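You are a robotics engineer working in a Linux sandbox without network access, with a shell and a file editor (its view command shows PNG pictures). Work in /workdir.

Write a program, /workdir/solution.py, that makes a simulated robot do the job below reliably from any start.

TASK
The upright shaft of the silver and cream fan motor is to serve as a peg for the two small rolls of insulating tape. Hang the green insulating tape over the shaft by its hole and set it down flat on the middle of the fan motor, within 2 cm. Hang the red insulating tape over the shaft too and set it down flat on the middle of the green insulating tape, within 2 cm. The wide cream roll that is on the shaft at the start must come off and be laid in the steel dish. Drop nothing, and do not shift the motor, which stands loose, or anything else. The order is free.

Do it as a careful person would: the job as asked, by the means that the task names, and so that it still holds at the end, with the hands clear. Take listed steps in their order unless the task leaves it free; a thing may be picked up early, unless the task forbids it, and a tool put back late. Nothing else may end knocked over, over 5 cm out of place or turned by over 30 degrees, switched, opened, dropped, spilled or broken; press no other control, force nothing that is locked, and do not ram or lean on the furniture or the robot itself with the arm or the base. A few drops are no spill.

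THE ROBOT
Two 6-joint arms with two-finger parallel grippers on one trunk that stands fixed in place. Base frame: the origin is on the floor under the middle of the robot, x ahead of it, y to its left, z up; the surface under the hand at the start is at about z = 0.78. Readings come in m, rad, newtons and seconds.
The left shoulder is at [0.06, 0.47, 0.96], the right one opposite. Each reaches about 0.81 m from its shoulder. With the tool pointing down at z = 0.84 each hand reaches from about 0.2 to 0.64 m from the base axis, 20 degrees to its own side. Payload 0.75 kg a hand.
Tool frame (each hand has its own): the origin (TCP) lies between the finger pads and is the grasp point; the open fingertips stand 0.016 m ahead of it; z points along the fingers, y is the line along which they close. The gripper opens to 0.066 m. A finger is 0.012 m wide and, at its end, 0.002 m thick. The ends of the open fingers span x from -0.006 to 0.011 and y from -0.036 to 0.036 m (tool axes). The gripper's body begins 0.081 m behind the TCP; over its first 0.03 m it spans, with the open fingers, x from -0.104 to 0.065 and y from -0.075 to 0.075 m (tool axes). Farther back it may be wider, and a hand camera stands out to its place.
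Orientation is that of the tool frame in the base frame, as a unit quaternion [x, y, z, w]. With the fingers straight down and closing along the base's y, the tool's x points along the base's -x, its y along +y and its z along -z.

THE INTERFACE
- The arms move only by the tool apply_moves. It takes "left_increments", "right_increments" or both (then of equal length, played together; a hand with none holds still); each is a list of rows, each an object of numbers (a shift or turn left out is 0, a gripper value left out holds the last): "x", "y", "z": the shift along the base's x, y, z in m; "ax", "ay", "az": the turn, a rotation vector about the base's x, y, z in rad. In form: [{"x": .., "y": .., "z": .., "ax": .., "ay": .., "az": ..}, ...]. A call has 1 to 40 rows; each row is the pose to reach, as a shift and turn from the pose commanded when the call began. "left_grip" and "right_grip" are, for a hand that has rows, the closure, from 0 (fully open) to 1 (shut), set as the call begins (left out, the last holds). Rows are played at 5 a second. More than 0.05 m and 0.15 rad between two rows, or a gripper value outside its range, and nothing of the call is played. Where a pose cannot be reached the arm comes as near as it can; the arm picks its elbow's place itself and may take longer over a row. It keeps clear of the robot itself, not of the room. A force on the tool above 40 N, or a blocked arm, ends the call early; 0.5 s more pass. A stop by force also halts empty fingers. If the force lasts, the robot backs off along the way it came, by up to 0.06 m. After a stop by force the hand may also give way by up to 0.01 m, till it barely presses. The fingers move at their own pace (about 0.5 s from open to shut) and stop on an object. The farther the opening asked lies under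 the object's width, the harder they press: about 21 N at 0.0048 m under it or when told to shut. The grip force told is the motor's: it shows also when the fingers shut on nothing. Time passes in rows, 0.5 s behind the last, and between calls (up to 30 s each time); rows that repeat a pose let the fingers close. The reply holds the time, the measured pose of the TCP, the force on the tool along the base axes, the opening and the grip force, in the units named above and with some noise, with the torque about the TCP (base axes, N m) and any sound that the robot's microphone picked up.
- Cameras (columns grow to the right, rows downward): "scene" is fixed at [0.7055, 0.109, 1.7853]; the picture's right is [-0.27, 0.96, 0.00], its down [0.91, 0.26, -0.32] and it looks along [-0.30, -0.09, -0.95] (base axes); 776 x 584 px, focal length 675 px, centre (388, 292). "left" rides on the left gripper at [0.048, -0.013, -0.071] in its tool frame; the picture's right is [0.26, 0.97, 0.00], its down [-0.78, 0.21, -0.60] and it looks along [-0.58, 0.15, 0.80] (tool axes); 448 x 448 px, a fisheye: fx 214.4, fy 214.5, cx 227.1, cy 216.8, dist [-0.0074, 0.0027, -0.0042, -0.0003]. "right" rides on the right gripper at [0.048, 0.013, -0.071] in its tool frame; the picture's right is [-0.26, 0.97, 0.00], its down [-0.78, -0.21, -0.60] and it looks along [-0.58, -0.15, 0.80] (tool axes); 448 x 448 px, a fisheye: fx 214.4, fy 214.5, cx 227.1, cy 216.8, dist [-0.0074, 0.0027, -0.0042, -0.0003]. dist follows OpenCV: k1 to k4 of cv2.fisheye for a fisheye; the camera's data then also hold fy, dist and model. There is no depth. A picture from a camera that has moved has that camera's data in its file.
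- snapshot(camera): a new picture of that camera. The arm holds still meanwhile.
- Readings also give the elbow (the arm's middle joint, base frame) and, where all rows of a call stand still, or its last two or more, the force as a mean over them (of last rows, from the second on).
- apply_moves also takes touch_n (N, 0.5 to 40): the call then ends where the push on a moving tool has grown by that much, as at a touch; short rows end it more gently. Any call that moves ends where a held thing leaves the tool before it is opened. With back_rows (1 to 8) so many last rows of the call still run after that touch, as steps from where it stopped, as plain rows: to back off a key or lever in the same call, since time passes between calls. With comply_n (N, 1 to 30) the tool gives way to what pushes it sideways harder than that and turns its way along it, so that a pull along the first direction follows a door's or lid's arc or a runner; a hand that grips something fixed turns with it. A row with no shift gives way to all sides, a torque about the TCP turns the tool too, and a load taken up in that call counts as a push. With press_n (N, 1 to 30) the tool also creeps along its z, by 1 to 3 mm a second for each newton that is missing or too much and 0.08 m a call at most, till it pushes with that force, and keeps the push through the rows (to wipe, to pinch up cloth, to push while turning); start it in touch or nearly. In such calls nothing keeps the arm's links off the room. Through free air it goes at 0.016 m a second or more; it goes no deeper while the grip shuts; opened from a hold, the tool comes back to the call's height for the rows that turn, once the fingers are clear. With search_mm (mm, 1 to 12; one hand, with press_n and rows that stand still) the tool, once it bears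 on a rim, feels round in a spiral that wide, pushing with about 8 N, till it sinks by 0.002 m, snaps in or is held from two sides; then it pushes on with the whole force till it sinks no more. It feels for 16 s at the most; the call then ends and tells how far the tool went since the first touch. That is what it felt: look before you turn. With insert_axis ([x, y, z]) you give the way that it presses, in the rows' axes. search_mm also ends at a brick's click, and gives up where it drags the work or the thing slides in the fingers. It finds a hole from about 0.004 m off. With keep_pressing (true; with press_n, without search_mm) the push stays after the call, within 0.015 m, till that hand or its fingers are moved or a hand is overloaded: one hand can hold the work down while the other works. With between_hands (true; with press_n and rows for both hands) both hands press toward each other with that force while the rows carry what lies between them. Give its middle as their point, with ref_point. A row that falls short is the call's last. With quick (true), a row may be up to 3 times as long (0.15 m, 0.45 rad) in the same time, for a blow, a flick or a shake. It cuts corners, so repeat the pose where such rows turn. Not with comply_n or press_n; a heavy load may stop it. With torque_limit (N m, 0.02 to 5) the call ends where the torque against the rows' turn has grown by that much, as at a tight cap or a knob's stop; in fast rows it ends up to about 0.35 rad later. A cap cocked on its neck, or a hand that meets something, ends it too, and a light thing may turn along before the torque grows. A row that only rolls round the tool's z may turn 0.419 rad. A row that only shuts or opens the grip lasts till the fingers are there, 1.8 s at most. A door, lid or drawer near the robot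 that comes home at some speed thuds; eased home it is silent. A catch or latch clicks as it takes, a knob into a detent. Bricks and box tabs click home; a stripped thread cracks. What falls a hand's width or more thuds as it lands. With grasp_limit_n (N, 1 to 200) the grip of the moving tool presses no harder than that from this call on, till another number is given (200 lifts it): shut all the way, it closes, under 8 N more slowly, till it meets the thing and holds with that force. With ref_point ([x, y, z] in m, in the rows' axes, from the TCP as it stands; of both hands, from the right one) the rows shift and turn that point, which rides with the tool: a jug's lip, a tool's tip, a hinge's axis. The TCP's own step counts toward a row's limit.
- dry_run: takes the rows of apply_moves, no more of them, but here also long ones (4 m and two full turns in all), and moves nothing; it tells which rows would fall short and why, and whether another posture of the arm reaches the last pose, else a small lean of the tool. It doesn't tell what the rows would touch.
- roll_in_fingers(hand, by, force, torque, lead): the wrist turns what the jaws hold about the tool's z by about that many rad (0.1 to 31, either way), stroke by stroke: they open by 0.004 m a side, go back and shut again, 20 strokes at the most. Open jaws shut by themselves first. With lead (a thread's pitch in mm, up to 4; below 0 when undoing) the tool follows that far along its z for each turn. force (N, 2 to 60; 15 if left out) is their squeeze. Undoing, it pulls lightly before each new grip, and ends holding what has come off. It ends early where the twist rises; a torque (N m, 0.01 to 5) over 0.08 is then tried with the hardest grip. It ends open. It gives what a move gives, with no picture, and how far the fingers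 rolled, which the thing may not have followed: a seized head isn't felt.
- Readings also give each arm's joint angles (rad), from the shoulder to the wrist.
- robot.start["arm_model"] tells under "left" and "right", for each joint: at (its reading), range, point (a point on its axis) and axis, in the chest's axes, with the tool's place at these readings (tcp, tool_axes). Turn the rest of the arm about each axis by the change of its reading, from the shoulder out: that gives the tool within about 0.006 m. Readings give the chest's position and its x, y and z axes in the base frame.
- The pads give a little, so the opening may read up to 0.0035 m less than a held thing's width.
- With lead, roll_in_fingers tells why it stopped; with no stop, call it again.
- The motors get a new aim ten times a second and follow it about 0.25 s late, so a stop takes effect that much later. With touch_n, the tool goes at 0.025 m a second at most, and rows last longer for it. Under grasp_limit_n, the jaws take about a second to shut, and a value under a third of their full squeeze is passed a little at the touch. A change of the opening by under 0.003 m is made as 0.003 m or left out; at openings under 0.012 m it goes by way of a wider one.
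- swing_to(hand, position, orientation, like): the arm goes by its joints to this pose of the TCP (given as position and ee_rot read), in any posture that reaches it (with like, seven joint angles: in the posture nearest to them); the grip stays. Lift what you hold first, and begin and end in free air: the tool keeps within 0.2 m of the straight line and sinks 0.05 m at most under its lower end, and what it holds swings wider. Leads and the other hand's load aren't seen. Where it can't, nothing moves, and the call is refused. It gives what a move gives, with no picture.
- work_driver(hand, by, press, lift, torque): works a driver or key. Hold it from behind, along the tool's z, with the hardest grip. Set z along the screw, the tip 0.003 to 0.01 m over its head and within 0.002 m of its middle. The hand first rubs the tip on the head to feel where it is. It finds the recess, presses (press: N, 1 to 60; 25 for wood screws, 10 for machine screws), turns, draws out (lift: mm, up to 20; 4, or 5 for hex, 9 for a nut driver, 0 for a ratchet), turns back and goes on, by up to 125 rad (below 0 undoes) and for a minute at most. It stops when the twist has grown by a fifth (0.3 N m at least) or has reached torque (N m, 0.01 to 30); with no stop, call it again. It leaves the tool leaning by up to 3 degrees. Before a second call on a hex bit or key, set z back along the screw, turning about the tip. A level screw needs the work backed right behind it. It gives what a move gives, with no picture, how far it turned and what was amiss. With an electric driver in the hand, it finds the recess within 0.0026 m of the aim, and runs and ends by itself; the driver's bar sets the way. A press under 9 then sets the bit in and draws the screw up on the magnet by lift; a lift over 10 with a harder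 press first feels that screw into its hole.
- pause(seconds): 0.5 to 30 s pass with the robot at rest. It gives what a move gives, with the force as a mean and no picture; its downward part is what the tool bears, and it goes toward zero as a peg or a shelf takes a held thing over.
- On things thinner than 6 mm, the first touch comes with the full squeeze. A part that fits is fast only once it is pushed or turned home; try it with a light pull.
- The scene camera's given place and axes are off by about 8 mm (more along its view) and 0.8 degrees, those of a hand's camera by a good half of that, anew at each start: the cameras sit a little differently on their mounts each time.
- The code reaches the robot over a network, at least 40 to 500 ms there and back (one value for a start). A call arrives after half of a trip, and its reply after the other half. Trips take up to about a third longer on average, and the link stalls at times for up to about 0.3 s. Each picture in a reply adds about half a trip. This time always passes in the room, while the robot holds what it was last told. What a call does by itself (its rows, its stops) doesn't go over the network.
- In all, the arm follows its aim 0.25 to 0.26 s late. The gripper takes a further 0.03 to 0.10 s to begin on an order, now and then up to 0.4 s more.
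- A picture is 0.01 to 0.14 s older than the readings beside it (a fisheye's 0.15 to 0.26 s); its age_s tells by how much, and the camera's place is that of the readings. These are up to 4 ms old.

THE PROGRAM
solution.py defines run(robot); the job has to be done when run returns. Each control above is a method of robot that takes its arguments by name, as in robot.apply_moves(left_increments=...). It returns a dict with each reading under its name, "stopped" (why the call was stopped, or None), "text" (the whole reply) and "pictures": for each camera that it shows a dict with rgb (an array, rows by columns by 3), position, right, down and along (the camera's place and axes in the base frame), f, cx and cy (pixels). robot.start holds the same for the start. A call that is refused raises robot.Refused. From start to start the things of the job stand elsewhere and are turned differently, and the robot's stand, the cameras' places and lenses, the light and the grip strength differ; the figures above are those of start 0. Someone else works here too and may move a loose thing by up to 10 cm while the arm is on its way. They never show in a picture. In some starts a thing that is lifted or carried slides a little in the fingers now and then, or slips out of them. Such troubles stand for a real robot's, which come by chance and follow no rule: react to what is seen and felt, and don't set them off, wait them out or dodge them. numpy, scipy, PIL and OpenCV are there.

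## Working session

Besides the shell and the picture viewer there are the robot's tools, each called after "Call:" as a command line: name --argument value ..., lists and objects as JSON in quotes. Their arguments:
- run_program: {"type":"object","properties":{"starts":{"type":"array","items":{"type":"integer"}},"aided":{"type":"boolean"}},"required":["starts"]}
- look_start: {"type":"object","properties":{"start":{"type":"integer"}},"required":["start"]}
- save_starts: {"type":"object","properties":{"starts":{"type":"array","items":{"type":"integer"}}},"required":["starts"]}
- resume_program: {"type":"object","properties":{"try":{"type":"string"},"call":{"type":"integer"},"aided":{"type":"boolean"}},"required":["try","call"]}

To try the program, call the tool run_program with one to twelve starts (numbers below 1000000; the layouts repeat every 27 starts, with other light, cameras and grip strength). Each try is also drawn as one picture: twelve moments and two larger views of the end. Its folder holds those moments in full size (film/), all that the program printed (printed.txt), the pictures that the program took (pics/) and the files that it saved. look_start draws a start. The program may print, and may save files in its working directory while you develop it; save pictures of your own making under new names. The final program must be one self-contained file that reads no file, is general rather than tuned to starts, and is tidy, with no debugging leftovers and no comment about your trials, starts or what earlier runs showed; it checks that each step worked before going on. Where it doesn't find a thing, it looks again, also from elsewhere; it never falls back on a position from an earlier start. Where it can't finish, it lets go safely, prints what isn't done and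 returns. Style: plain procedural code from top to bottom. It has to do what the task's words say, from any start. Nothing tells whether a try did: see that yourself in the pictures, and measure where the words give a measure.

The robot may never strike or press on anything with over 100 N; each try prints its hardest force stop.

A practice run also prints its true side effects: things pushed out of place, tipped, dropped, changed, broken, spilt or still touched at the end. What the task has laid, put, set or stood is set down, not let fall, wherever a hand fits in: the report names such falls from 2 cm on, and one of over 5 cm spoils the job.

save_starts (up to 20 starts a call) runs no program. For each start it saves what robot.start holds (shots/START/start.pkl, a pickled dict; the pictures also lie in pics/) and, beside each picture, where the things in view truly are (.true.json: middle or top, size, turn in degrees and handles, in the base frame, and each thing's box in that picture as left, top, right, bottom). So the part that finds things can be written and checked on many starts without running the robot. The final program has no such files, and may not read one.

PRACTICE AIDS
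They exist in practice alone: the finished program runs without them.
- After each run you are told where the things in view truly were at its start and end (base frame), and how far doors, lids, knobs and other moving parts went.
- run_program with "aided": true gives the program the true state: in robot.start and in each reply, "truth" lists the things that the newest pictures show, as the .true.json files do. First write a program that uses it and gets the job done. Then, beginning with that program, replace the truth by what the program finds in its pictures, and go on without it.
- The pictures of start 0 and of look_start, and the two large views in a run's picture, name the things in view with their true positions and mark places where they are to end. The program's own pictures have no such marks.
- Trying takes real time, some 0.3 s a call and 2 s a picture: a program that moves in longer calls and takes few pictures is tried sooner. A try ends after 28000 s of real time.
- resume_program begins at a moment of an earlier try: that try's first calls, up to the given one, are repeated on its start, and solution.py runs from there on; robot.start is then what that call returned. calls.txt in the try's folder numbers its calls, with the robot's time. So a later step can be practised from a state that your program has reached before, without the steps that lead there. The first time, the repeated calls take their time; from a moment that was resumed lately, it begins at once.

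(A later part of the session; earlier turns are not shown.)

Call:
run_program --starts '[5,23,17,19,27,28,29,30,31,32,33,34]' --aided true

```text
start 5: the program ran to its end; ended at 123 s after 90 calls; force stops 0; side effects: insulating tape is still touched; insulating tape doesn't lie flat; picture: runs/017_start5/film.png
truly, at the start (base frame, m): masking tape middle [0.5, 0.05, 0.864], turned -90.0 degrees; screw dish top [0.639, 0.34, 0.796], turned -88.0 degrees; insulating tape middle [0.426, -0.237, 0.789], turned -163.0 degrees; ceiling fan motor middle [0.5, 0.05, 0.821], turned -90.0 degrees; insulating tape middle [0.543, -0.088, 0.789], turned -118.0 degrees; fan motor shaft middle [0.5, 0.05, 0.911], turned to -0.0 degrees (shut 0.0, open 360.0)
truly, at the end (base frame, m): masking tape middle [0.639, 0.339, 0.808], turned -67.0 degrees; screw dish top [0.639, 0.34, 0.796], turned -88.0 degrees; insulating tape middle [0.051, -0.486, 1.345], turned 70.0 degrees; ceiling fan motor middle [0.5, 0.05, 0.821], turned -90.0 degrees; insulating tape middle [0.543, -0.088, 0.789], turned -118.0 degrees; steel parts dish middle [0.639, 0.34, 0.803], turned -88.0 degrees
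truly, parts that move: fan motor shaft turns from 0 (shut) to 360 (open) degrees: -0 at the start, -0.2 to 0.6 on the way, 0.6 at the end; test socket switch turns from -9 (shut) to 9 (open) degrees: -9 at the start, -9 to -9 on the way, -9 at the end; steel terminal screw turns from 0 (shut) to 1080 (open) degrees: 0 at the start, 0 to 0 on the way, 0 at the end; brass terminal screw turns from 0 (shut) to 1080 (open) degrees: 360 at the start, 360 to 360 on the way, 360 at the end; bit case lid turns from 0 (shut) to 165 (open) degrees: -0 at the start, -0 to -0 on the way, -0 at the end; large fibre router front antenna turns from 4 (shut) to 95 (open) degrees: 4.4 at the start, 4.4 to 4.4 on the way, 4.4 at the end
Trying again, because the green tape is not seen in the fingers.
Trying again, because the green tape is not seen in the fingers.
Starting the step afresh, because the green tape is not seen in the fingers.
Starting the step afresh, because the right hand cannot reach [ 0.4 -0.2  1. ].
Starting the step afresh, because the right hand cannot reach [ 0.4 -0.2  1. ].
Starting the step afresh, because the right hand cannot reach [ 0.4 -0.2  1. ].
Starting the step afresh, because the right hand cannot reach [ 0.4 -0.2  1. ].
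Starting the step afresh, because the right hand cannot reach [ 0.4 -0.2  1. ].
Starting the step afresh, because the right hand cannot reach [ 0.4 -0.2  1. ].
Starting the step afresh, because the right hand cannot reach [ 0.4 -0.2  1. ].
The right hand is not clear: the right hand cannot reach [ 0.4 -0.2  1. ].
Not done: the green tape does not lie on the motor, over the shaft.
Not done: the red tape does not lie on the green one, over the shaft.

start 23: the program ran to its end; ended at 276 s after 207 calls; force stops 0; side effects: none; picture: runs/017_start23/film.png
truly, at the start (base frame, m): masking tape middle [0.5, 0.0, 0.864], turned -90.0 degrees; screw dish top [0.66, 0.226, 0.796], turned -145.0 degrees; insulating tape middle [0.399, -0.232, 0.789], turned -120.0 degrees; ceiling fan motor middle [0.5, 0.0, 0.821], turned -90.0 degrees; insulating tape middle [0.529, -0.206, 0.789], turned 117.0 degrees; fan motor shaft middle [0.5, 0.0, 0.911], turned to -0.0 degrees (shut 0.0, open 360.0); steel parts dish middle [0.66, 0.226, 0.803], turned -145.0 degrees
truly, at the end (base frame, m): masking tape middle [0.657, 0.225, 0.808], turned -74.0 degrees; screw dish top [0.66, 0.226, 0.796], turned -145.0 degrees; insulating tape middle [0.5, -0.001, 0.872], turned -108.0 degrees; ceiling fan motor middle [0.5, 0.0, 0.821], turned -90.0 degrees; insulating tape middle [0.501, 0.002, 0.891], turned 132.0 degrees
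truly, parts that move: fan motor shaft turns from 0 (shut) to 360 (open) degrees: -0 at the start, -9.5 to -0 on the way, -9.5 at the end; steel terminal screw turns from 0 (shut) to 1080 (open) degrees: 0 at the start, 0 to 0 on the way, 0 at the end; brass terminal screw turns from 0 (shut) to 1080 (open) degrees: 360 at the start, 360 to 360 on the way, 360 at the end; bit case lid turns from 0 (shut) to 165 (open) degrees: -0 at the start, -0 to -0 on the way, -0 at the end; large fibre router front antenna turns from 4 (shut) to 95 (open) degrees: 4.4 at the start, 4.4 to 4.4 on the way, 4.4 at the end
Starting the step afresh, because the green tape is no longer where it was.
Trying again, because the fan motor is no longer where it was.
Trying again, because the fan motor is no longer where it was.
Starting the step afresh, because the right hand cannot reach [0.6 0.  1. ].
Done: the cream roll lies in the dish, the green tape on the motor and the red tape on the green one.

start 17: the program ran to its end; ended at 191 s after 126 calls; force stops 0; side effects: none; picture: runs/017_start17/film.png
truly, at the start (base frame, m): masking tape middle [0.45, 0.0, 0.864], turned -90.0 degrees; screw dish top [0.623, 0.325, 0.796], turned 68.0 degrees; insulating tape middle [0.388, -0.159, 0.789], turned 171.0 degrees; ceiling fan motor middle [0.45, 0.0, 0.821], turned -90.0 degrees; insulating tape middle [0.496, -0.14, 0.789], turned -153.0 degrees; fan motor shaft middle [0.45, 0.0, 0.911], turned to -0.0 degrees (shut 0.0, open 360.0); steel parts dish middle [0.623, 0.325, 0.803], turned 68.0 degrees
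truly, at the end (base frame, m): masking tape middle [0.621, 0.324, 0.808], turned -61.0 degrees; screw dish top [0.623, 0.325, 0.796], turned 68.0 degrees; insulating tape middle [0.451, 0.001, 0.872], turned -179.0 degrees; ceiling fan motor middle [0.45, 0.0, 0.821], turned -90.0 degrees; insulating tape middle [0.451, 0.002, 0.891], turned -142.0 degrees; steel parts dish middle [0.623, 0.325, 0.803], turned 68.0 degrees; test socket switch middle [0.623, -0.773, 0.834], turned to -9.0 degrees (shut -9.0, open 9.0)
truly, parts that move: fan motor shaft turns from 0 (shut) to 360 (open) degrees: -0 at the start, -0 to -0 on the way, -0 at the end; test socket switch turns from -9 (shut) to 9 (open) degrees: -9 at the start, -9 to -9 on the way, -9 at the end; steel terminal screw turns from 0 (shut) to 1080 (open) degrees: 0 at the start, 0 to 0 on the way, 0 at the end; brass terminal screw turns from 0 (shut) to 1080 (open) degrees: 360 at the start, 360 to 360 on the way, 360 at the end; bit case lid turns from 0 (shut) to 165 (open) degrees: -0 at the start, -0 to -0 on the way, -0 at the end; large fibre router front antenna turns from 4 (shut) to 95 (open) degrees: 4.4 at the start, 4.4 to 4.4 on the way, 4.4 at the end; pliers handle turns from 0 (shut) to 32 (open) degrees: 0 at the start, 0 to 0 on the way, 0 at the end
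Done: the cream roll lies in the dish, the green tape on the motor and the red tape on the green one.

start 19: the program ran to its end; ended at 209 s after 130 calls; force stops 0; side effects: none; picture: runs/017_start19/film.png
truly, at the start (base frame, m): masking tape middle [0.45, 0.0, 0.864], turned -90.0 degrees; screw dish top [0.641, 0.232, 0.796], turned -171.0 degrees; insulating tape middle [0.395, -0.232, 0.789], turned 62.0 degrees; ceiling fan motor middle [0.45, 0.0, 0.821], turned -90.0 degrees; insulating tape middle [0.489, -0.147, 0.789], turned -72.0 degrees; fan motor shaft middle [0.45, 0.0, 0.911], turned to -0.0 degrees (shut 0.0, open 360.0); steel parts dish middle [0.641, 0.232, 0.803], turned -171.0 degrees
truly, at the end (base frame, m): masking tape middle [0.639, 0.23, 0.808], turned -66.0 degrees; screw dish top [0.641, 0.232, 0.796], turned -171.0 degrees; insulating tape middle [0.452, -0.001, 0.872], turned 71.0 degrees; ceiling fan motor middle [0.45, 0.0, 0.821], turned -90.0 degrees; insulating tape middle [0.451, 0.002, 0.891], turned -54.0 degrees; test socket switch middle [0.623, -0.773, 0.834], turned to -9.0 degrees (shut -9.0, open 9.0)
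truly, parts that move: fan motor shaft turns from 0 (shut) to 360 (open) degrees: -0 at the start, -0 to -0 on the way, -0 at the end; test socket switch turns from -9 (shut) to 9 (open) degrees: -9 at the start, -9 to -9 on the way, -9 at the end; steel terminal screw turns from 0 (shut) to 1080 (open) degrees: 0 at the start, 0 to 0 on the way, 0 at the end; brass terminal screw turns from 0 (shut) to 1080 (open) degrees: 360 at the start, 360 to 360 on the way, 360 at the end; bit case lid turns from 0 (shut) to 165 (open) degrees: -0 at the start, -0 to -0 on the way, -0 at the end; large fibre router front antenna turns from 4 (shut) to 95 (open) degrees: 4.4 at the start, 4.4 to 4.4 on the way, 4.4 at the end; pliers handle turns from 0 (shut) to 32 (open) degrees: 0 at the start, 0 to 0 on the way, 0 at the end
Done: the cream roll lies in the dish, the green tape on the motor and the red tape on the green one.

start 27: the program ran to its end; ended at 181 s after 146 calls; force stops 0; side effects: none; picture: runs/017_start27/film.png
truly, at the start (base frame, m): masking tape middle [0.45, 0.05, 0.864], turned -90.0 degrees; screw dish top [0.621, 0.303, 0.796], turned 114.0 degrees; insulating tape middle [0.425, -0.264, 0.789], turned -132.0 degrees; ceiling fan motor middle [0.45, 0.05, 0.821], turned -90.0 degrees; insulating tape middle [0.5, -0.122, 0.789], turned -178.0 degrees; fan motor shaft middle [0.45, 0.05, 0.911], turned to -0.0 degrees (shut 0.0, open 360.0); steel parts dish middle [0.621, 0.303, 0.803], turned 114.0 degrees
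truly, at the end (base frame, m): masking tape middle [0.62, 0.302, 0.808], turned -68.0 degrees; screw dish top [0.621, 0.303, 0.796], turned 114.0 degrees; insulating tape middle [0.451, 0.052, 0.872], turned -108.0 degrees; ceiling fan motor middle [0.45, 0.05, 0.821], turned -90.0 degrees; insulating tape middle [0.45, 0.052, 0.891], turned -165.0 degrees; test socket switch middle [0.623, -0.723, 0.834], turned to -9.0 degrees (shut -9.0, open 9.0); steel parts dish middle [0.621, 0.303, 0.803], turned 114.0 degrees; router supply switch middle [0.623, -0.785, 0.834], turned to -9.0 degrees (shut -9.0, open 9.0)
truly, parts that move: fan motor shaft turns from 0 (shut) to 360 (open) degrees: -0 at the start, -0 to -0 on the way, 0 at the end; test socket switch turns from -9 (shut) to 9 (open) degrees: -9 at the start, -9 to -9 on the way, -9 at the end; router supply switch turns from -9 (shut) to 9 (open) degrees: -9 at the start, -9 to -9 on the way, -9 at the end; brass terminal screw turns from 0 (shut) to 1080 (open) degrees: 360 at the start, 360 to 360 on the way, 360 at the end; bit case lid turns from 0 (shut) to 165 (open) degrees: -0 at the start, -0 to -0 on the way, -0 at the end; large fibre router front antenna turns from 4 (shut) to 95 (open) degrees: 4.4 at the start, 4.4 to 4.4 on the way, 4.4 at the end; pliers handle turns from 0 (shut) to 32 (open) degrees: 0 at the start, 0 to 0 on the way, 0 at the end
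Done: the cream roll lies in the dish, the green tape on the motor and the red tape on the green one.

start 28: the program ran to its end; ended at 276 s after 192 calls; force stops 0; side effects: none; picture: runs/017_start28/film.png
truly, at the start (base frame, m): masking tape middle [0.45, 0.05, 0.864], turned -90.0 degrees; screw dish top [0.594, 0.331, 0.796], turned -174.0 degrees; insulating tape middle [0.309, -0.15, 0.789], turned 72.0 degrees; ceiling fan motor middle [0.45, 0.05, 0.821], turned -90.0 degrees; insulating tape middle [0.504, -0.106, 0.789], turned -89.0 degrees; fan motor shaft middle [0.45, 0.05, 0.911], turned to -0.0 degrees (shut 0.0, open 360.0); steel parts dish middle [0.594, 0.331, 0.803], turned -174.0 degrees
truly, at the end (base frame, m): masking tape middle [0.597, 0.332, 0.808], turned -69.0 degrees; screw dish top [0.594, 0.333, 0.796], turned -174.0 degrees; insulating tape middle [0.454, 0.055, 0.872], turned 20.0 degrees; ceiling fan motor middle [0.45, 0.049, 0.821], turned -90.0 degrees; insulating tape middle [0.452, 0.049, 0.891], turned -77.0 degrees; steel parts dish middle [0.594, 0.333, 0.803], turned -174.0 degrees; test socket switch middle [0.623, -0.723, 0.834], turned to -9.0 degrees (shut -9.0, open 9.0)
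truly, parts that move: fan motor shaft turns from 0 (shut) to 360 (open) degrees: -0 at the start, -0 to 0.3 on the way, 0.3 at the end; test socket switch turns from -9 (shut) to 9 (open) degrees: -9 at the start, -9 to -9 on the way, -9 at the end; steel terminal screw turns from 0 (shut) to 1080 (open) degrees: 0 at the start, 0 to 0 on the way, 0 at the end; brass terminal screw turns from 0 (shut) to 1080 (open) degrees: 360 at the start, 360 to 360 on the way, 360 at the end; bit case lid turns from 0 (shut) to 165 (open) degrees: -0 at the start, -0 to -0 on the way, -0 at the end; large fibre router front antenna turns from 4 (shut) to 95 (open) degrees: 4.4 at the start, 4.4 to 4.4 on the way, 4.4 at the end
Starting the step afresh, because the arm was stopped in row 4 (left hand): the held thing left the tool; the commanded pose is now the measured one.
Done: the cream roll lies in the dish, the green tape on the motor and the red tape on the green one.

start 29: the program ran to its end; ended at 176 s after 131 calls; force stops 0; side effects: none; picture: runs/017_start29/film.png
truly, at the start (base frame, m): masking tape middle [0.45, 0.05, 0.864], turned -90.0 degrees; screw dish top [0.595, 0.276, 0.796], turned 79.0 degrees; insulating tape middle [0.312, -0.182, 0.789], turned -92.0 degrees; ceiling fan motor middle [0.45, 0.05, 0.821], turned -90.0 degrees; insulating tape middle [0.498, -0.158, 0.789], turned -103.0 degrees; fan motor shaft middle [0.45, 0.05, 0.911], turned to -0.0 degrees (shut 0.0, open 360.0); steel parts dish middle [0.595, 0.276, 0.803], turned 79.0 degrees
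truly, at the end (base frame, m): masking tape middle [0.592, 0.273, 0.808], turned -70.0 degrees; screw dish top [0.595, 0.276, 0.796], turned 79.0 degrees; insulating tape middle [0.45, 0.051, 0.872], turned -140.0 degrees; ceiling fan motor middle [0.45, 0.05, 0.821], turned -90.0 degrees; insulating tape middle [0.452, 0.051, 0.891], turned -85.0 degrees; test socket switch middle [0.623, -0.723, 0.834], turned to -9.0 degrees (shut -9.0, open 9.0); steel parts dish middle [0.595, 0.276, 0.803], turned 79.0 degrees; router supply switch middle [0.623, -0.785, 0.834], turned to -9.0 degrees (shut -9.0, open 9.0)
truly, parts that move: fan motor shaft turns from 0 (shut) to 360 (open) degrees: -0 at the start, -0 to -0 on the way, 0 at the end; test socket switch turns from -9 (shut) to 9 (open) degrees: -9 at the start, -9 to -9 on the way, -9 at the end; router supply switch turns from -9 (shut) to 9 (open) degrees: -9 at the start, -9 to -9 on the way, -9 at the end; steel terminal screw turns from 0 (shut) to 1080 (open) degrees: 0 at the start, 0 to 0 on the way, 0 at the end; brass terminal screw turns from 0 (shut) to 1080 (open) degrees: 360 at the start, 360 to 360 on the way, 360 at the end; bit case lid turns from 0 (shut) to 165 (open) degrees: -0 at the start, -0 to -0 on the way, -0 at the end; large fibre router front antenna turns from 4 (shut) to 95 (open) degrees: 4.4 at the start, 4.4 to 4.4 on the way, 4.4 at the end; pliers handle turns from 0 (shut) to 32 (open) degrees: 0 at the start, 0 to 0 on the way, 0 at the end
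Done: the cream roll lies in the dish, the green tape on the motor and the red tape on the green one.

start 30: the program ran to its end; ended at 238 s after 152 calls; force stops 0; side effects: none; picture: runs/017_start30/film.png
truly, at the start (base frame, m): masking tape middle [0.45, 0.05, 0.864], turned -90.0 degrees; screw dish top [0.628, 0.331, 0.796], turned 112.0 degrees; insulating tape middle [0.368, -0.218, 0.789], turned 92.0 degrees; ceiling fan motor middle [0.45, 0.05, 0.821], turned -90.0 degrees; insulating tape middle [0.471, -0.124, 0.789], turned -47.0 degrees; fan motor shaft middle [0.45, 0.05, 0.911], turned to -0.0 degrees (shut 0.0, open 360.0)
truly, at the end (base frame, m): masking tape middle [0.627, 0.329, 0.808], turned -66.0 degrees; screw dish top [0.628, 0.331, 0.796], turned 112.0 degrees; insulating tape middle [0.45, 0.05, 0.872], turned 91.0 degrees; ceiling fan motor middle [0.45, 0.05, 0.821], turned -90.0 degrees; insulating tape middle [0.452, 0.051, 0.891], turned -32.0 degrees; test socket switch middle [0.623, -0.723, 0.834], turned to -9.0 degrees (shut -9.0, open 9.0); steel parts dish middle [0.628, 0.331, 0.803], turned 112.0 degrees
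truly, parts that move: fan motor shaft turns from 0 (shut) to 360 (open) degrees: -0 at the start, -0 to -0 on the way, -0 at the end; test socket switch turns from -9 (shut) to 9 (open) degrees: -9 at the start, -9 to -9 on the way, -9 at the end; steel terminal screw turns from 0 (shut) to 1080 (open) degrees: 0 at the start, 0 to 0 on the way, 0 at the end; brass terminal screw turns from 0 (shut) to 1080 (open) degrees: 360 at the start, 360 to 360 on the way, 360 at the end; bit case lid turns from 0 (shut) to 165 (open) degrees: -0 at the start, -0 to -0 on the way, -0 at the end; large fibre router front antenna turns from 4 (shut) to 95 (open) degrees: 4.4 at the start, 4.4 to 4.4 on the way, 4.4 at the end
Starting the step afresh, because the green tape is no longer where it was.
Done: the cream roll lies in the dish, the green tape on the motor and the red tape on the green one.

start 31: the program ran to its end; ended at 262 s after 149 calls; force stops 0; side effects: none; picture: runs/017_start31/film.png
truly, at the start (base frame, m): masking tape middle [0.4, 0.05, 0.864], turned -90.0 degrees; screw dish top [0.554, 0.324, 0.796], turned -140.0 degrees; insulating tape middle [0.365, -0.246, 0.789], turned 31.0 degrees; ceiling fan motor middle [0.4, 0.05, 0.821], turned -90.0 degrees; insulating tape middle [0.453, -0.088, 0.789], turned -163.0 degrees; fan motor shaft middle [0.4, 0.05, 0.911], turned to -0.0 degrees (shut 0.0, open 360.0); steel parts dish middle [0.554, 0.324, 0.803], turned -140.0 degrees
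truly, at the end (base frame, m): masking tape middle [0.553, 0.323, 0.808], turned -68.0 degrees; screw dish top [0.554, 0.324, 0.796], turned -139.0 degrees; insulating tape middle [0.401, 0.051, 0.872], turned -73.0 degrees; ceiling fan motor middle [0.4, 0.05, 0.821], turned -90.0 degrees; insulating tape middle [0.402, 0.051, 0.891], turned -155.0 degrees; test socket switch middle [0.573, -0.723, 0.834], turned to -9.0 degrees (shut -9.0, open 9.0); steel parts dish middle [0.554, 0.324, 0.803], turned -139.0 degrees; router supply switch middle [0.573, -0.785, 0.834], turned to -9.0 degrees (shut -9.0, open 9.0)
truly, parts that move: fan motor shaft turns from 0 (shut) to 360 (open) degrees: -0 at the start, -0 to -0 on the way, 0 at the end; test socket switch turns from -9 (shut) to 9 (open) degrees: -9 at the start, -9 to -9 on the way, -9 at the end; router supply switch turns from -9 (shut) to 9 (open) degrees: -9 at the start, -9 to -9 on the way, -9 at the end; steel terminal screw turns from 0 (shut) to 1080 (open) degrees: 0 at the start, 0 to 0 on the way, 0 at the end; brass terminal screw turns from 0 (shut) to 1080 (open) degrees: 360 at the start, 360 to 360 on the way, 360 at the end; bit case lid turns from 0 (shut) to 165 (open) degrees: -0 at the start, -0 to -0 on the way, -0 at the end; large fibre router front antenna turns from 4 (shut) to 95 (open) degrees: 4.4 at the start, 4.4 to 4.4 on the way, 4.4 at the end
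Starting the step afresh, because the green tape is no longer where it was.
Done: the cream roll lies in the dish, the green tape on the motor and the red tape on the green one.

start 32: the program ran to its end; ended at 334 s after 255 calls; force stops 0; side effects: none; picture: runs/017_start32/film.png
truly, at the start (base frame, m): masking tape middle [0.5, 0.05, 0.864], turned -90.0 degrees; screw dish top [0.639, 0.34, 0.796], turned -88.0 degrees; insulating tape middle [0.426, -0.237, 0.789], turned -163.0 degrees; ceiling fan motor middle [0.5, 0.05, 0.821], turned -90.0 degrees; insulating tape middle [0.543, -0.088, 0.789], turned -118.0 degrees; fan motor shaft middle [0.5, 0.05, 0.911], turned to -0.0 degrees (shut 0.0, open 360.0)
truly, at the end (base frame, m): masking tape middle [0.637, 0.339, 0.808], turned -111.0 degrees; screw dish top [0.639, 0.34, 0.796], turned -88.0 degrees; insulating tape middle [0.5, 0.052, 0.872], turned -172.0 degrees; ceiling fan motor middle [0.5, 0.05, 0.821], turned -90.0 degrees; insulating tape middle [0.5, 0.049, 0.891], turned -109.0 degrees; steel parts dish middle [0.639, 0.34, 0.803], turned -88.0 degrees; test socket switch middle [0.673, -0.723, 0.834], turned to -9.0 degrees (shut -9.0, open 9.0)
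truly, parts that move: fan motor shaft turns from 0 (shut) to 360 (open) degrees: -0 at the start, -0 to -0 on the way, 0 at the end; test socket switch turns from -9 (shut) to 9 (open) degrees: -9 at the start, -9 to -9 on the way, -9 at the end; steel terminal screw turns from 0 (shut) to 1080 (open) degrees: 0 at the start, 0 to 0 on the way, 0 at the end; brass terminal screw turns from 0 (shut) to 1080 (open) degrees: 360 at the start, 360 to 360 on the way, 360 at the end; bit case lid turns from 0 (shut) to 165 (open) degrees: -0 at the start, -0 to -0 on the way, -0 at the end; large fibre router front antenna turns from 4 (shut) to 95 (open) degrees: 4.4 at the start, 4.4 to 4.4 on the way, 4.4 at the end; pliers handle turns from 0 (shut) to 32 (open) degrees: 0 at the start, 0 to 0 on the way, 0 at the end
Starting the step afresh, because the cream roll has turned too far in the fingers.
Starting the step afresh, because the arm was stopped in row 5 (left hand): the held thing left the tool; the commanded pose is now the measured one.
Starting the step afresh, because the green tape is no longer where it was.
Starting the step afresh, because the green tape has slid to the fingertips.
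Done: the cream roll lies in the dish, the green tape on the motor and the red tape on the green one.

start 33: the program ran to its end; ended at 293 s after 162 calls; force stops 0; side effects: none; picture: runs/017_start33/film.png
truly, at the start (base frame, m): masking tape middle [0.45, 0.1, 0.864], turned -90.0 degrees; screw dish top [0.602, 0.376, 0.796], turned 39.0 degrees; insulating tape middle [0.328, -0.064, 0.789], turned -95.0 degrees; ceiling fan motor middle [0.45, 0.1, 0.821], turned -90.0 degrees; insulating tape middle [0.495, -0.043, 0.789], turned 71.0 degrees; fan motor shaft middle [0.45, 0.1, 0.911], turned to -0.0 degrees (shut 0.0, open 360.0)
truly, at the end (base frame, m): masking tape middle [0.603, 0.378, 0.808], turned -67.0 degrees; screw dish top [0.602, 0.377, 0.796], turned 39.0 degrees; insulating tape middle [0.45, 0.102, 0.872], turned -122.0 degrees; ceiling fan motor middle [0.45, 0.1, 0.821], turned -90.0 degrees; insulating tape middle [0.451, 0.103, 0.891], turned 82.0 degrees; steel parts dish middle [0.602, 0.377, 0.803], turned 39.0 degrees; test socket switch middle [0.623, -0.673, 0.834], turned to -9.0 degrees (shut -9.0, open 9.0); router supply switch middle [0.623, -0.735, 0.834], turned to -9.0 degrees (shut -9.0, open 9.0)
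truly, parts that move: fan motor shaft turns from 0 (shut) to 360 (open) degrees: -0 at the start, -0 to -0 on the way, -0 at the end; test socket switch turns from -9 (shut) to 9 (open) degrees: -9 at the start, -9 to -9 on the way, -9 at the end; router supply switch turns from -9 (shut) to 9 (open) degrees: -9 at the start, -9 to -9 on the way, -9 at the end; steel terminal screw turns from 0 (shut) to 1080 (open) degrees: 0 at the start, 0 to 0 on the way, 0 at the end; brass terminal screw turns from 0 (shut) to 1080 (open) degrees: 360 at the start, 360 to 360 on the way, 360 at the end; skirt's neutral contact slides from 0 (shut) to 2 (open) mm: -0 at the start, -0 to -0 on the way, -0 at the end; bit case lid turns from 0 (shut) to 165 (open) degrees: -0 at the start, -0 to -0 on the way, -0 at the end; large fibre router front antenna turns from 4 (shut) to 95 (open) degrees: 4.4 at the start, 4.4 to 4.4 on the way, 4.4 at the end
Starting the step afresh, because the green tape is no longer where it was.
Done: the cream roll lies in the dish, the green tape on the motor and the red tape on the green one.

start 34: the program ran to its end; ended at 299 s after 222 calls; force stops 0; side effects: none; picture: runs/017_start34/film.png
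truly, at the start (base frame, m): masking tape middle [0.45, 0.1, 0.864], turned -90.0 degrees; screw dish top [0.632, 0.413, 0.796], turned -27.0 degrees; insulating tape middle [0.347, -0.116, 0.789], turned -131.0 degrees; ceiling fan motor middle [0.45, 0.1, 0.821], turned -90.0 degrees; insulating tape middle [0.497, -0.082, 0.789], turned 52.0 degrees; fan motor shaft middle [0.45, 0.1, 0.911], turned to -0.0 degrees (shut 0.0, open 360.0)
truly, at the end (base frame, m): masking tape middle [0.632, 0.413, 0.808], turned -74.0 degrees; screw dish top [0.632, 0.413, 0.796], turned -27.0 degrees; insulating tape middle [0.449, 0.102, 0.872], turned -147.0 degrees; ceiling fan motor middle [0.45, 0.1, 0.821], turned -90.0 degrees; insulating tape middle [0.449, 0.099, 0.891], turned 70.0 degrees; test socket switch middle [0.623, -0.673, 0.834], turned to -9.0 degrees (shut -9.0, open 9.0); steel parts dish middle [0.632, 0.413, 0.803], turned -27.0 degrees; router supply switch middle [0.623, -0.735, 0.834], turned to -9.0 degrees (shut -9.0, open 9.0); fan motor shaft middle [0.45, 0.1, 0.911], turned to 22.8 degrees (shut 0.0, open 360.0)
truly, parts that move: fan motor shaft turns from 0 (shut) to 360 (open) degrees: -0 at the start, -0.5 to 25.5 on the way, 22.8 at the end; test socket switch turns from -9 (shut) to 9 (open) degrees: -9 at the start, -9 to -9 on the way, -9 at the end; router supply switch turns from -9 (shut) to 9 (open) degrees: -9 at the start, -9 to -9 on the way, -9 at the end; steel terminal screw turns from 0 (shut) to 1080 (open) degrees: 0 at the start, 0 to 0 on the way, 0 at the end; brass terminal screw turns from 0 (shut) to 1080 (open) degrees: 360 at the start, 360 to 360 on the way, 360 at the end; bit case lid turns from 0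 (shut) to 165 (open) degrees: -0 at the start, -0 to -0 on the way, -0 at the end; large fibre router front antenna turns from 4 (shut) to 95 (open) degrees: 4.4 at the start, 4.4 to 4.4 on the way, 4.4 at the end; pliers handle turns from 0 (shut) to 32 (open) degrees: 0 at the start, 0 to 0 on the way, 0 at the end
Starting the step afresh, because the arm was stopped in row 6 (left hand): the held thing left the tool; the commanded pose is now the measured one.
Trying again, because the red tape is not seen in the fingers.
Trying again, because the red tape is not seen in the fingers.
Starting the step afresh, because the red tape is not seen in the fingers.
Done: the cream roll lies in the dish, the green tape on the motor and the red tape on the green one.
```

```bash
cd /workdir; python dev/summ.py 017 | cut -c1-600; grep -n "GRIP" runs/017_start5/log.txt; tail -n 62 runs/017_start5/log.txt | cut -c1-230
```

```text
017_start5 90 calls l36/0 r44/0 [79 T: the green tape is not seen in the fingers.] [81 T: the green tape is not seen in the fingers.] [89 A: the green tape is not seen in the fingers.] [90 A: the right hand cannot reach [ 0.4 -0.2  1. ].] [90 A: the right hand cannot reach [ 0.4 -0.2  1. ].] [90 A: the right hand cannot reach [ 0.4 -0.2  1. ].] [90 A: the right hand cannot reach [ 0.4 -0.2  1. ].] [90 A: the right hand cannot reach [ 0.4 -0.2  1. ].] [90 A: the right hand cannot reach [ 0.4 -0.2  1. ].] [90 A: the right hand cannot reach [ 0.4 -0.2  1. ].] [90 The right hand is not clear: the 
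017_start17 126 calls l36/0 r36/0 r36/0 | low Hg0.60#49 Hr0.61#73 | slides 
017_start19 130 calls l36/0 r36/0 r36/0 | low Hg0.62#48 Hr0.59#76 | slides #65r 2mm 7d
017_start23 207 calls l40/0 r40/0 [53 A: the green tape is no longer where it was.] r40/0 r40/0 [127 T: the fan motor is no longer where it was.] [141 T: the fan motor is no longer where it was.] [147 A: the right hand cannot reach [0.6 0.  1. ].] r40/0 | low hf0.53#81 | slides 
017_start27 146 calls l36/0 r36/0 r36/0 | low Hr0.60#73 | slides 
017_start28 192 calls l36/0 [24 A: the arm was stopped in row 4 (left hand): the held thing left the t] l36/0 r44/50 r44/70 r44/0 | low  | slides 
017_start29 131 calls l36/0 r40/70 r44/0 | low sf0.56#3 ss0.61#30 | slides 
017_start30 152 calls l36/0 r40/35 [51 A: the green tape is no longer where it was.] r40/35 r40/0 | low  | slides 
017_start31 149 calls l36/0 r36/50 [53 A: the green tape is no longer where it was.] r44/135 r36/0 | low  | slides 
017_start32 255 calls l36/0 [22 A: the cream roll has turned too far in the fingers.] l36/0 [50 A: the arm was stopped in row 5 (left hand): the held thing left the t] l36/0 r48/0 r40/0 [114 A: the green tape is no longer where it was.] r40/0 r44/35 [142 A: the green tape has slid to the fingertips.] r40/0 r44/35 r52/0 | low  | slides #75g 13mm 1d
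017_start33 162 calls l36/0 r52/50 [55 A: the green tape is no longer where it was.] r52/50 r52/0 | low sc0.61#38 | slides 
017_start34 222 calls l36/0 [23 A: the arm was stopped in row 6 (left hand): the held thing left the t] l36/0 r52/35 r52/0 [163 T: the red tape is not seen in the fingers.] [165 T: the red tape is not seen in the fingers.] [167 A: the red tape is not seen in the fingers.] r52/0 | low Hr0.54#89 | slides #37c 9mm 2d
9:   5    5.8 GRIP left {'lean': 36, 'swing': 0, 'side': 1} cpu 0.1
74:  49   63.4 GRIP right {'lean': 44, 'swing': 0, 'side': 1} cpu 0.1
  52   74.0 move r [ 423.4 -247.2  894.5] miss [-0.4 -0.7 -1.1] [-0.  -0.1] n 1 q [0.55, -0.1, 2.49, 0.07, -0.02, -0.07]
  53   74.0   #31 find green tape m0.91 at [ 426.9 -231.7  780. ] tilt [-1.9 -0.1] sd [0.7 0.4 0.5 0.6 0.5] d [ 3.5 15.6 -0. ] tool [ 38.3  11.8 131.6]
  53   74.0      offsets [-0.1 -0.8 -0.3  0.6  2.4  0.6] -> [ 421.3 -233.5  780. ] [-0.3 -0.1]
  54   74.0   #32 find red tape m0.91 at [535.9 -82.7 780.5] tilt [-0.5 -0. ] sd [2.7 2.3 1.5 1.1 0.9] d [-2.6 16.4  0.5] tool [-90.7  83.4 250.9]
  55   76.9 move r [ 421.3 -233.5  834.5] miss [-0.2 -0.5 -1.2] [0.2 0.2] n 1 q [0.58, 0.17, 2.48, 0.01, -0.29, -0.02]
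  56   76.9   #33 find green tape m0.92 at [ 420.9 -230.1  780.5] tilt [-0.4  0.3] sd [0.5 0.3 0.3 0.3 0.3] d [-0.4  3.4  0.6] tool [10.4  3.5 73.8]
  56   76.9      offsets [-0.2 -0.7 -0.4  0.4  2.5  1.2] -> [ 420.9 -230.5  780. ] [-0.1  0.1]
  59   81.0 move r [ 420.9 -230.5  796.5] miss [-0.5 -0.2 -0.5] [ 0.1 -0. ] n 3 q [0.59, 0.32, 2.47, -0.02, -0.44, -0.02]
  60   81.0   #34 find green tape m0.89 at [ 421.7 -229.4  780.2] tilt [-0.2 -0.2] sd [0.5 0.3 0.2 0.3 0.3] d [0.8 1.2 0.2] tool [-12.1   0.4  44.5]
  60   81.0      offsets [-0.1 -0.8 -0.2  0.4  2.6  1.2] -> [ 420.6 -229.8  780. ] [-0.1 -0.1]
  62   84.1 move r [ 420.6 -229.8  794.5] miss [ 0.1  0.1 -0.7] [0.1 0.1] n 2 q [0.59, 0.39, 2.33, -0.0, -0.37, -0.02]
  63   84.1   #35 find green tape m0.77 at [ 419.3 -230.6  781.5] tilt [0.6 0.1] sd [0.2 0.2 0.1 0.2 0.2] d [-1.3 -0.7  1.5] tool [14.2 -0.1 14.5]
  63   84.1      offsets [-0.2 -0.2 -0.8  0.4  2.3  1. ] -> [ 422.3 -228.9  780.3] [0.3 0.1]
  64   86.0 gap 0 -> 0.0591
  65   86.0   truth [('insulat', (0.426, -0.237, 0.79), 0)]
  65   86.0   #36 find green tape m0.78 at [ 422.1 -228.9  780.1] tilt [0.4 0.1] sd [0.3 0.2 0.1 0.2 0.2] d [-0.5 -0.2 -0.1] tool [14.3  0.2 14.1]
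  66   87.7 move r [ 422.1 -228.9  820.1] miss [-0.2  0.7  2.3] [-0.  -0.3] n 1 q [0.59, 0.25, 2.33, -0.01, -0.24, -0.02]
  67   87.7   truth [('insulat', (0.426, -0.235, 0.831), 1)]
  67   87.7   #37 find green tape m0.88 at [ 422.4 -228.   822.7] tilt [-0.8 -0.3] sd [0.3 0.2 0.1 0.3 0.2] d [ 0.3 -0.3  0.3] tool [13.9 -0.3 14. ]
  68   91.3 move r [ 422.1 -228.9  985. ] miss [-2.2  0.1 -3.7] [ 0.4 -0.2] n 1 q [0.59, -0.12, 2.12, -0.0, 0.36, -0.01]
  69   91.3   truth [('insulat', (0.424, -0.231, 0.984), 7)]
  69   91.3   #38 find green tape m0.83 at [ 420.4 -228.   977.7] tilt [-5.3 -4.2] sd [0.3 0.1 0.1 1.1 0.9] d [-0.   0.2 -4.4] tool [16.9 -0.1 17.3]
  70   95.1 move r [469.   7. 985.] miss [ 0.2  0.4 -0.5] [-0.2 -0. ] n 1 q [0.87, 0.57, 1.06, -0.01, 0.84, -0.02]
  71   95.1   truth [('insulat', (0.475, 0.007, 0.99), 4)]
  71   95.1   #39 find green tape m0.75 at [470.7   8.4 982.4] tilt [-2.  -2.3] sd [0.2 0.2 0.1 0.5 0.5] d [ 0.9  0.8 -2.2] tool [17.3 -0.2 19.7]
  71   95.1   #40 find fan motor m0.93 at [497.7  49.9 853.7] tilt [-0.9  0.8] sd [0.3 0.3 0.6 0.5 0.5] d [ 2.7 12.5  1.7] tool [ 55.7   6.7 152. ]
  71   95.1      offsets [-0.2  0.  -0.8  1.2  2.   1.5] -> [494.5  53.9 852. ] [-0.  0.]
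  78  105.2 move r [494.5  53.9 978. ] miss [-4.  -3.9  2.7] [-0.6 -0.5] n 7 q [0.88, 0.91, 0.43, -0.02, 1.18, -0.04]
  79  105.2   truth [('insulat', (0.501, 0.05, 0.988), 47)]
  79  105.2   #41 find green tape none d  tool 
  79  105.2   #42 find green tape none d  tool 
  79  105.2 PRINT Trying again, because the green tape is not seen in the fingers.
  80  107.2 move r [491.   50.1 985. ] miss [-1.4 -1.8 -9.2] [0.5 0.6] n 1 q [0.88, 0.97, 0.32, -0.02, 1.26, -0.03]
  81  107.2   truth [('insulat', (0.499, 0.049, 0.982), 46)]
  81  107.2   #43 find green tape none d  tool 
  81  107.2   #44 find green tape none d  tool 
  81  107.2 PRINT Trying again, because the green tape is not seen in the fingers.
  88  117.0 move r [489.7  48.6 985. ] miss [-148.4 -180.1 -156.7] [5.8 6.9] n 7 q [0.88, 0.27, 2.03, -0.01, 0.38, -0.05]
  89  117.0   truth [('insulat', (0.349, -0.131, 0.834), 37)]
  89  117.0   #45 find green tape none d  tool 
  89  117.0   #46 find green tape none d  tool 
  89  117.0 PRINT Starting the step afresh, because the green tape is not seen in the fingers.
  90  122.9 move r [ 345.9 -125.9 1020. ] miss [-282.  -337.7  324.8] [-35.8 -44.4] n 1 q [0.88, -1.72, 2.18, -0.01, 0.56, -0.02]
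  90  122.9 move r [ 422.3 -228.9  990.4] miss [-347.2 -221.   349.2] [-34.7 -43.4] n 0 q [0.88, -1.72, 2.18, -0.01, 0.56, -0.02]
  90  122.9 PRINT Starting the step afresh, because the right hand cannot reach [ 0.4 -0.2  1. ].
  90  122.9 move r [ 422.3 -228.9  990.4] miss [-347.2 -221.   349.2] [-34.7 -43.4] n 0 q [0.88, -1.72, 2.18, -0.01, 0.56, -0.02]
  90  122.9 PRINT Starting the step afresh, because the right hand cannot reach [ 0.4 -0.2  1. ].
  90  122.9 move r [ 422.3 -228.9  990.4] miss [-347.2 -221.   349.2] [-34.7 -43.4] n 0 q [0.88, -1.72, 2.18, -0.01, 0.56, -0.02]
  90  122.9 PRINT Starting the step afresh, because the right hand cannot reach [ 0.4 -0.2  1. ].
  90  122.9 move r [ 422.3 -228.9  990.4] miss [-347.2 -221.   349.2] [-34.7 -43.4] n 0 q [0.88, -1.72, 2.18, -0.01, 0.56, -0.02]
  90  122.9 PRINT Starting the step afresh, because the right hand cannot reach [ 0.4 -0.2  1. ].
  90  122.9 move r [ 422.3 -228.9  990.4] miss [-347.2 -221.   349.2] [-34.7 -43.4] n 0 q [0.88, -1.72, 2.18, -0.01, 0.56, -0.02]
  90  122.9 PRINT Starting the step afresh, because the right hand cannot reach [ 0.4 -0.2  1. ].
  90  122.9 move r [ 422.3 -228.9  990.4] miss [-347.2 -221.   349.2] [-34.7 -43.4] n 0 q [0.88, -1.72, 2.18, -0.01, 0.56, -0.02]
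  90  122.9 PRINT Starting the step afresh, because the right hand cannot reach [ 0.4 -0.2  1. ].
  90  122.9 move r [ 422.3 -228.9  990.4] miss [-347.2 -221.   349.2] [-34.7 -43.4] n 0 q [0.88, -1.72, 2.18, -0.01, 0.56, -0.02]
  90  122.9 PRINT Starting the step afresh, because the right hand cannot reach [ 0.4 -0.2  1. ].
  90  122.9 move r [ 422.3 -228.9  990.4] miss [-347.2 -221.   349.2] [-34.7 -43.4] n 0 q [0.88, -1.72, 2.18, -0.01, 0.56, -0.02]
  90  122.9 PRINT The right hand is not clear: the right hand cannot reach [ 0.4 -0.2  1. ].
  90  122.9 PRINT Not done: the green tape does not lie on the motor, over the shaft.
  90  122.9 PRINT Not done: the red tape does not lie on the green one, over the shaft.
  90  122.9 cpu 19.20470348
```

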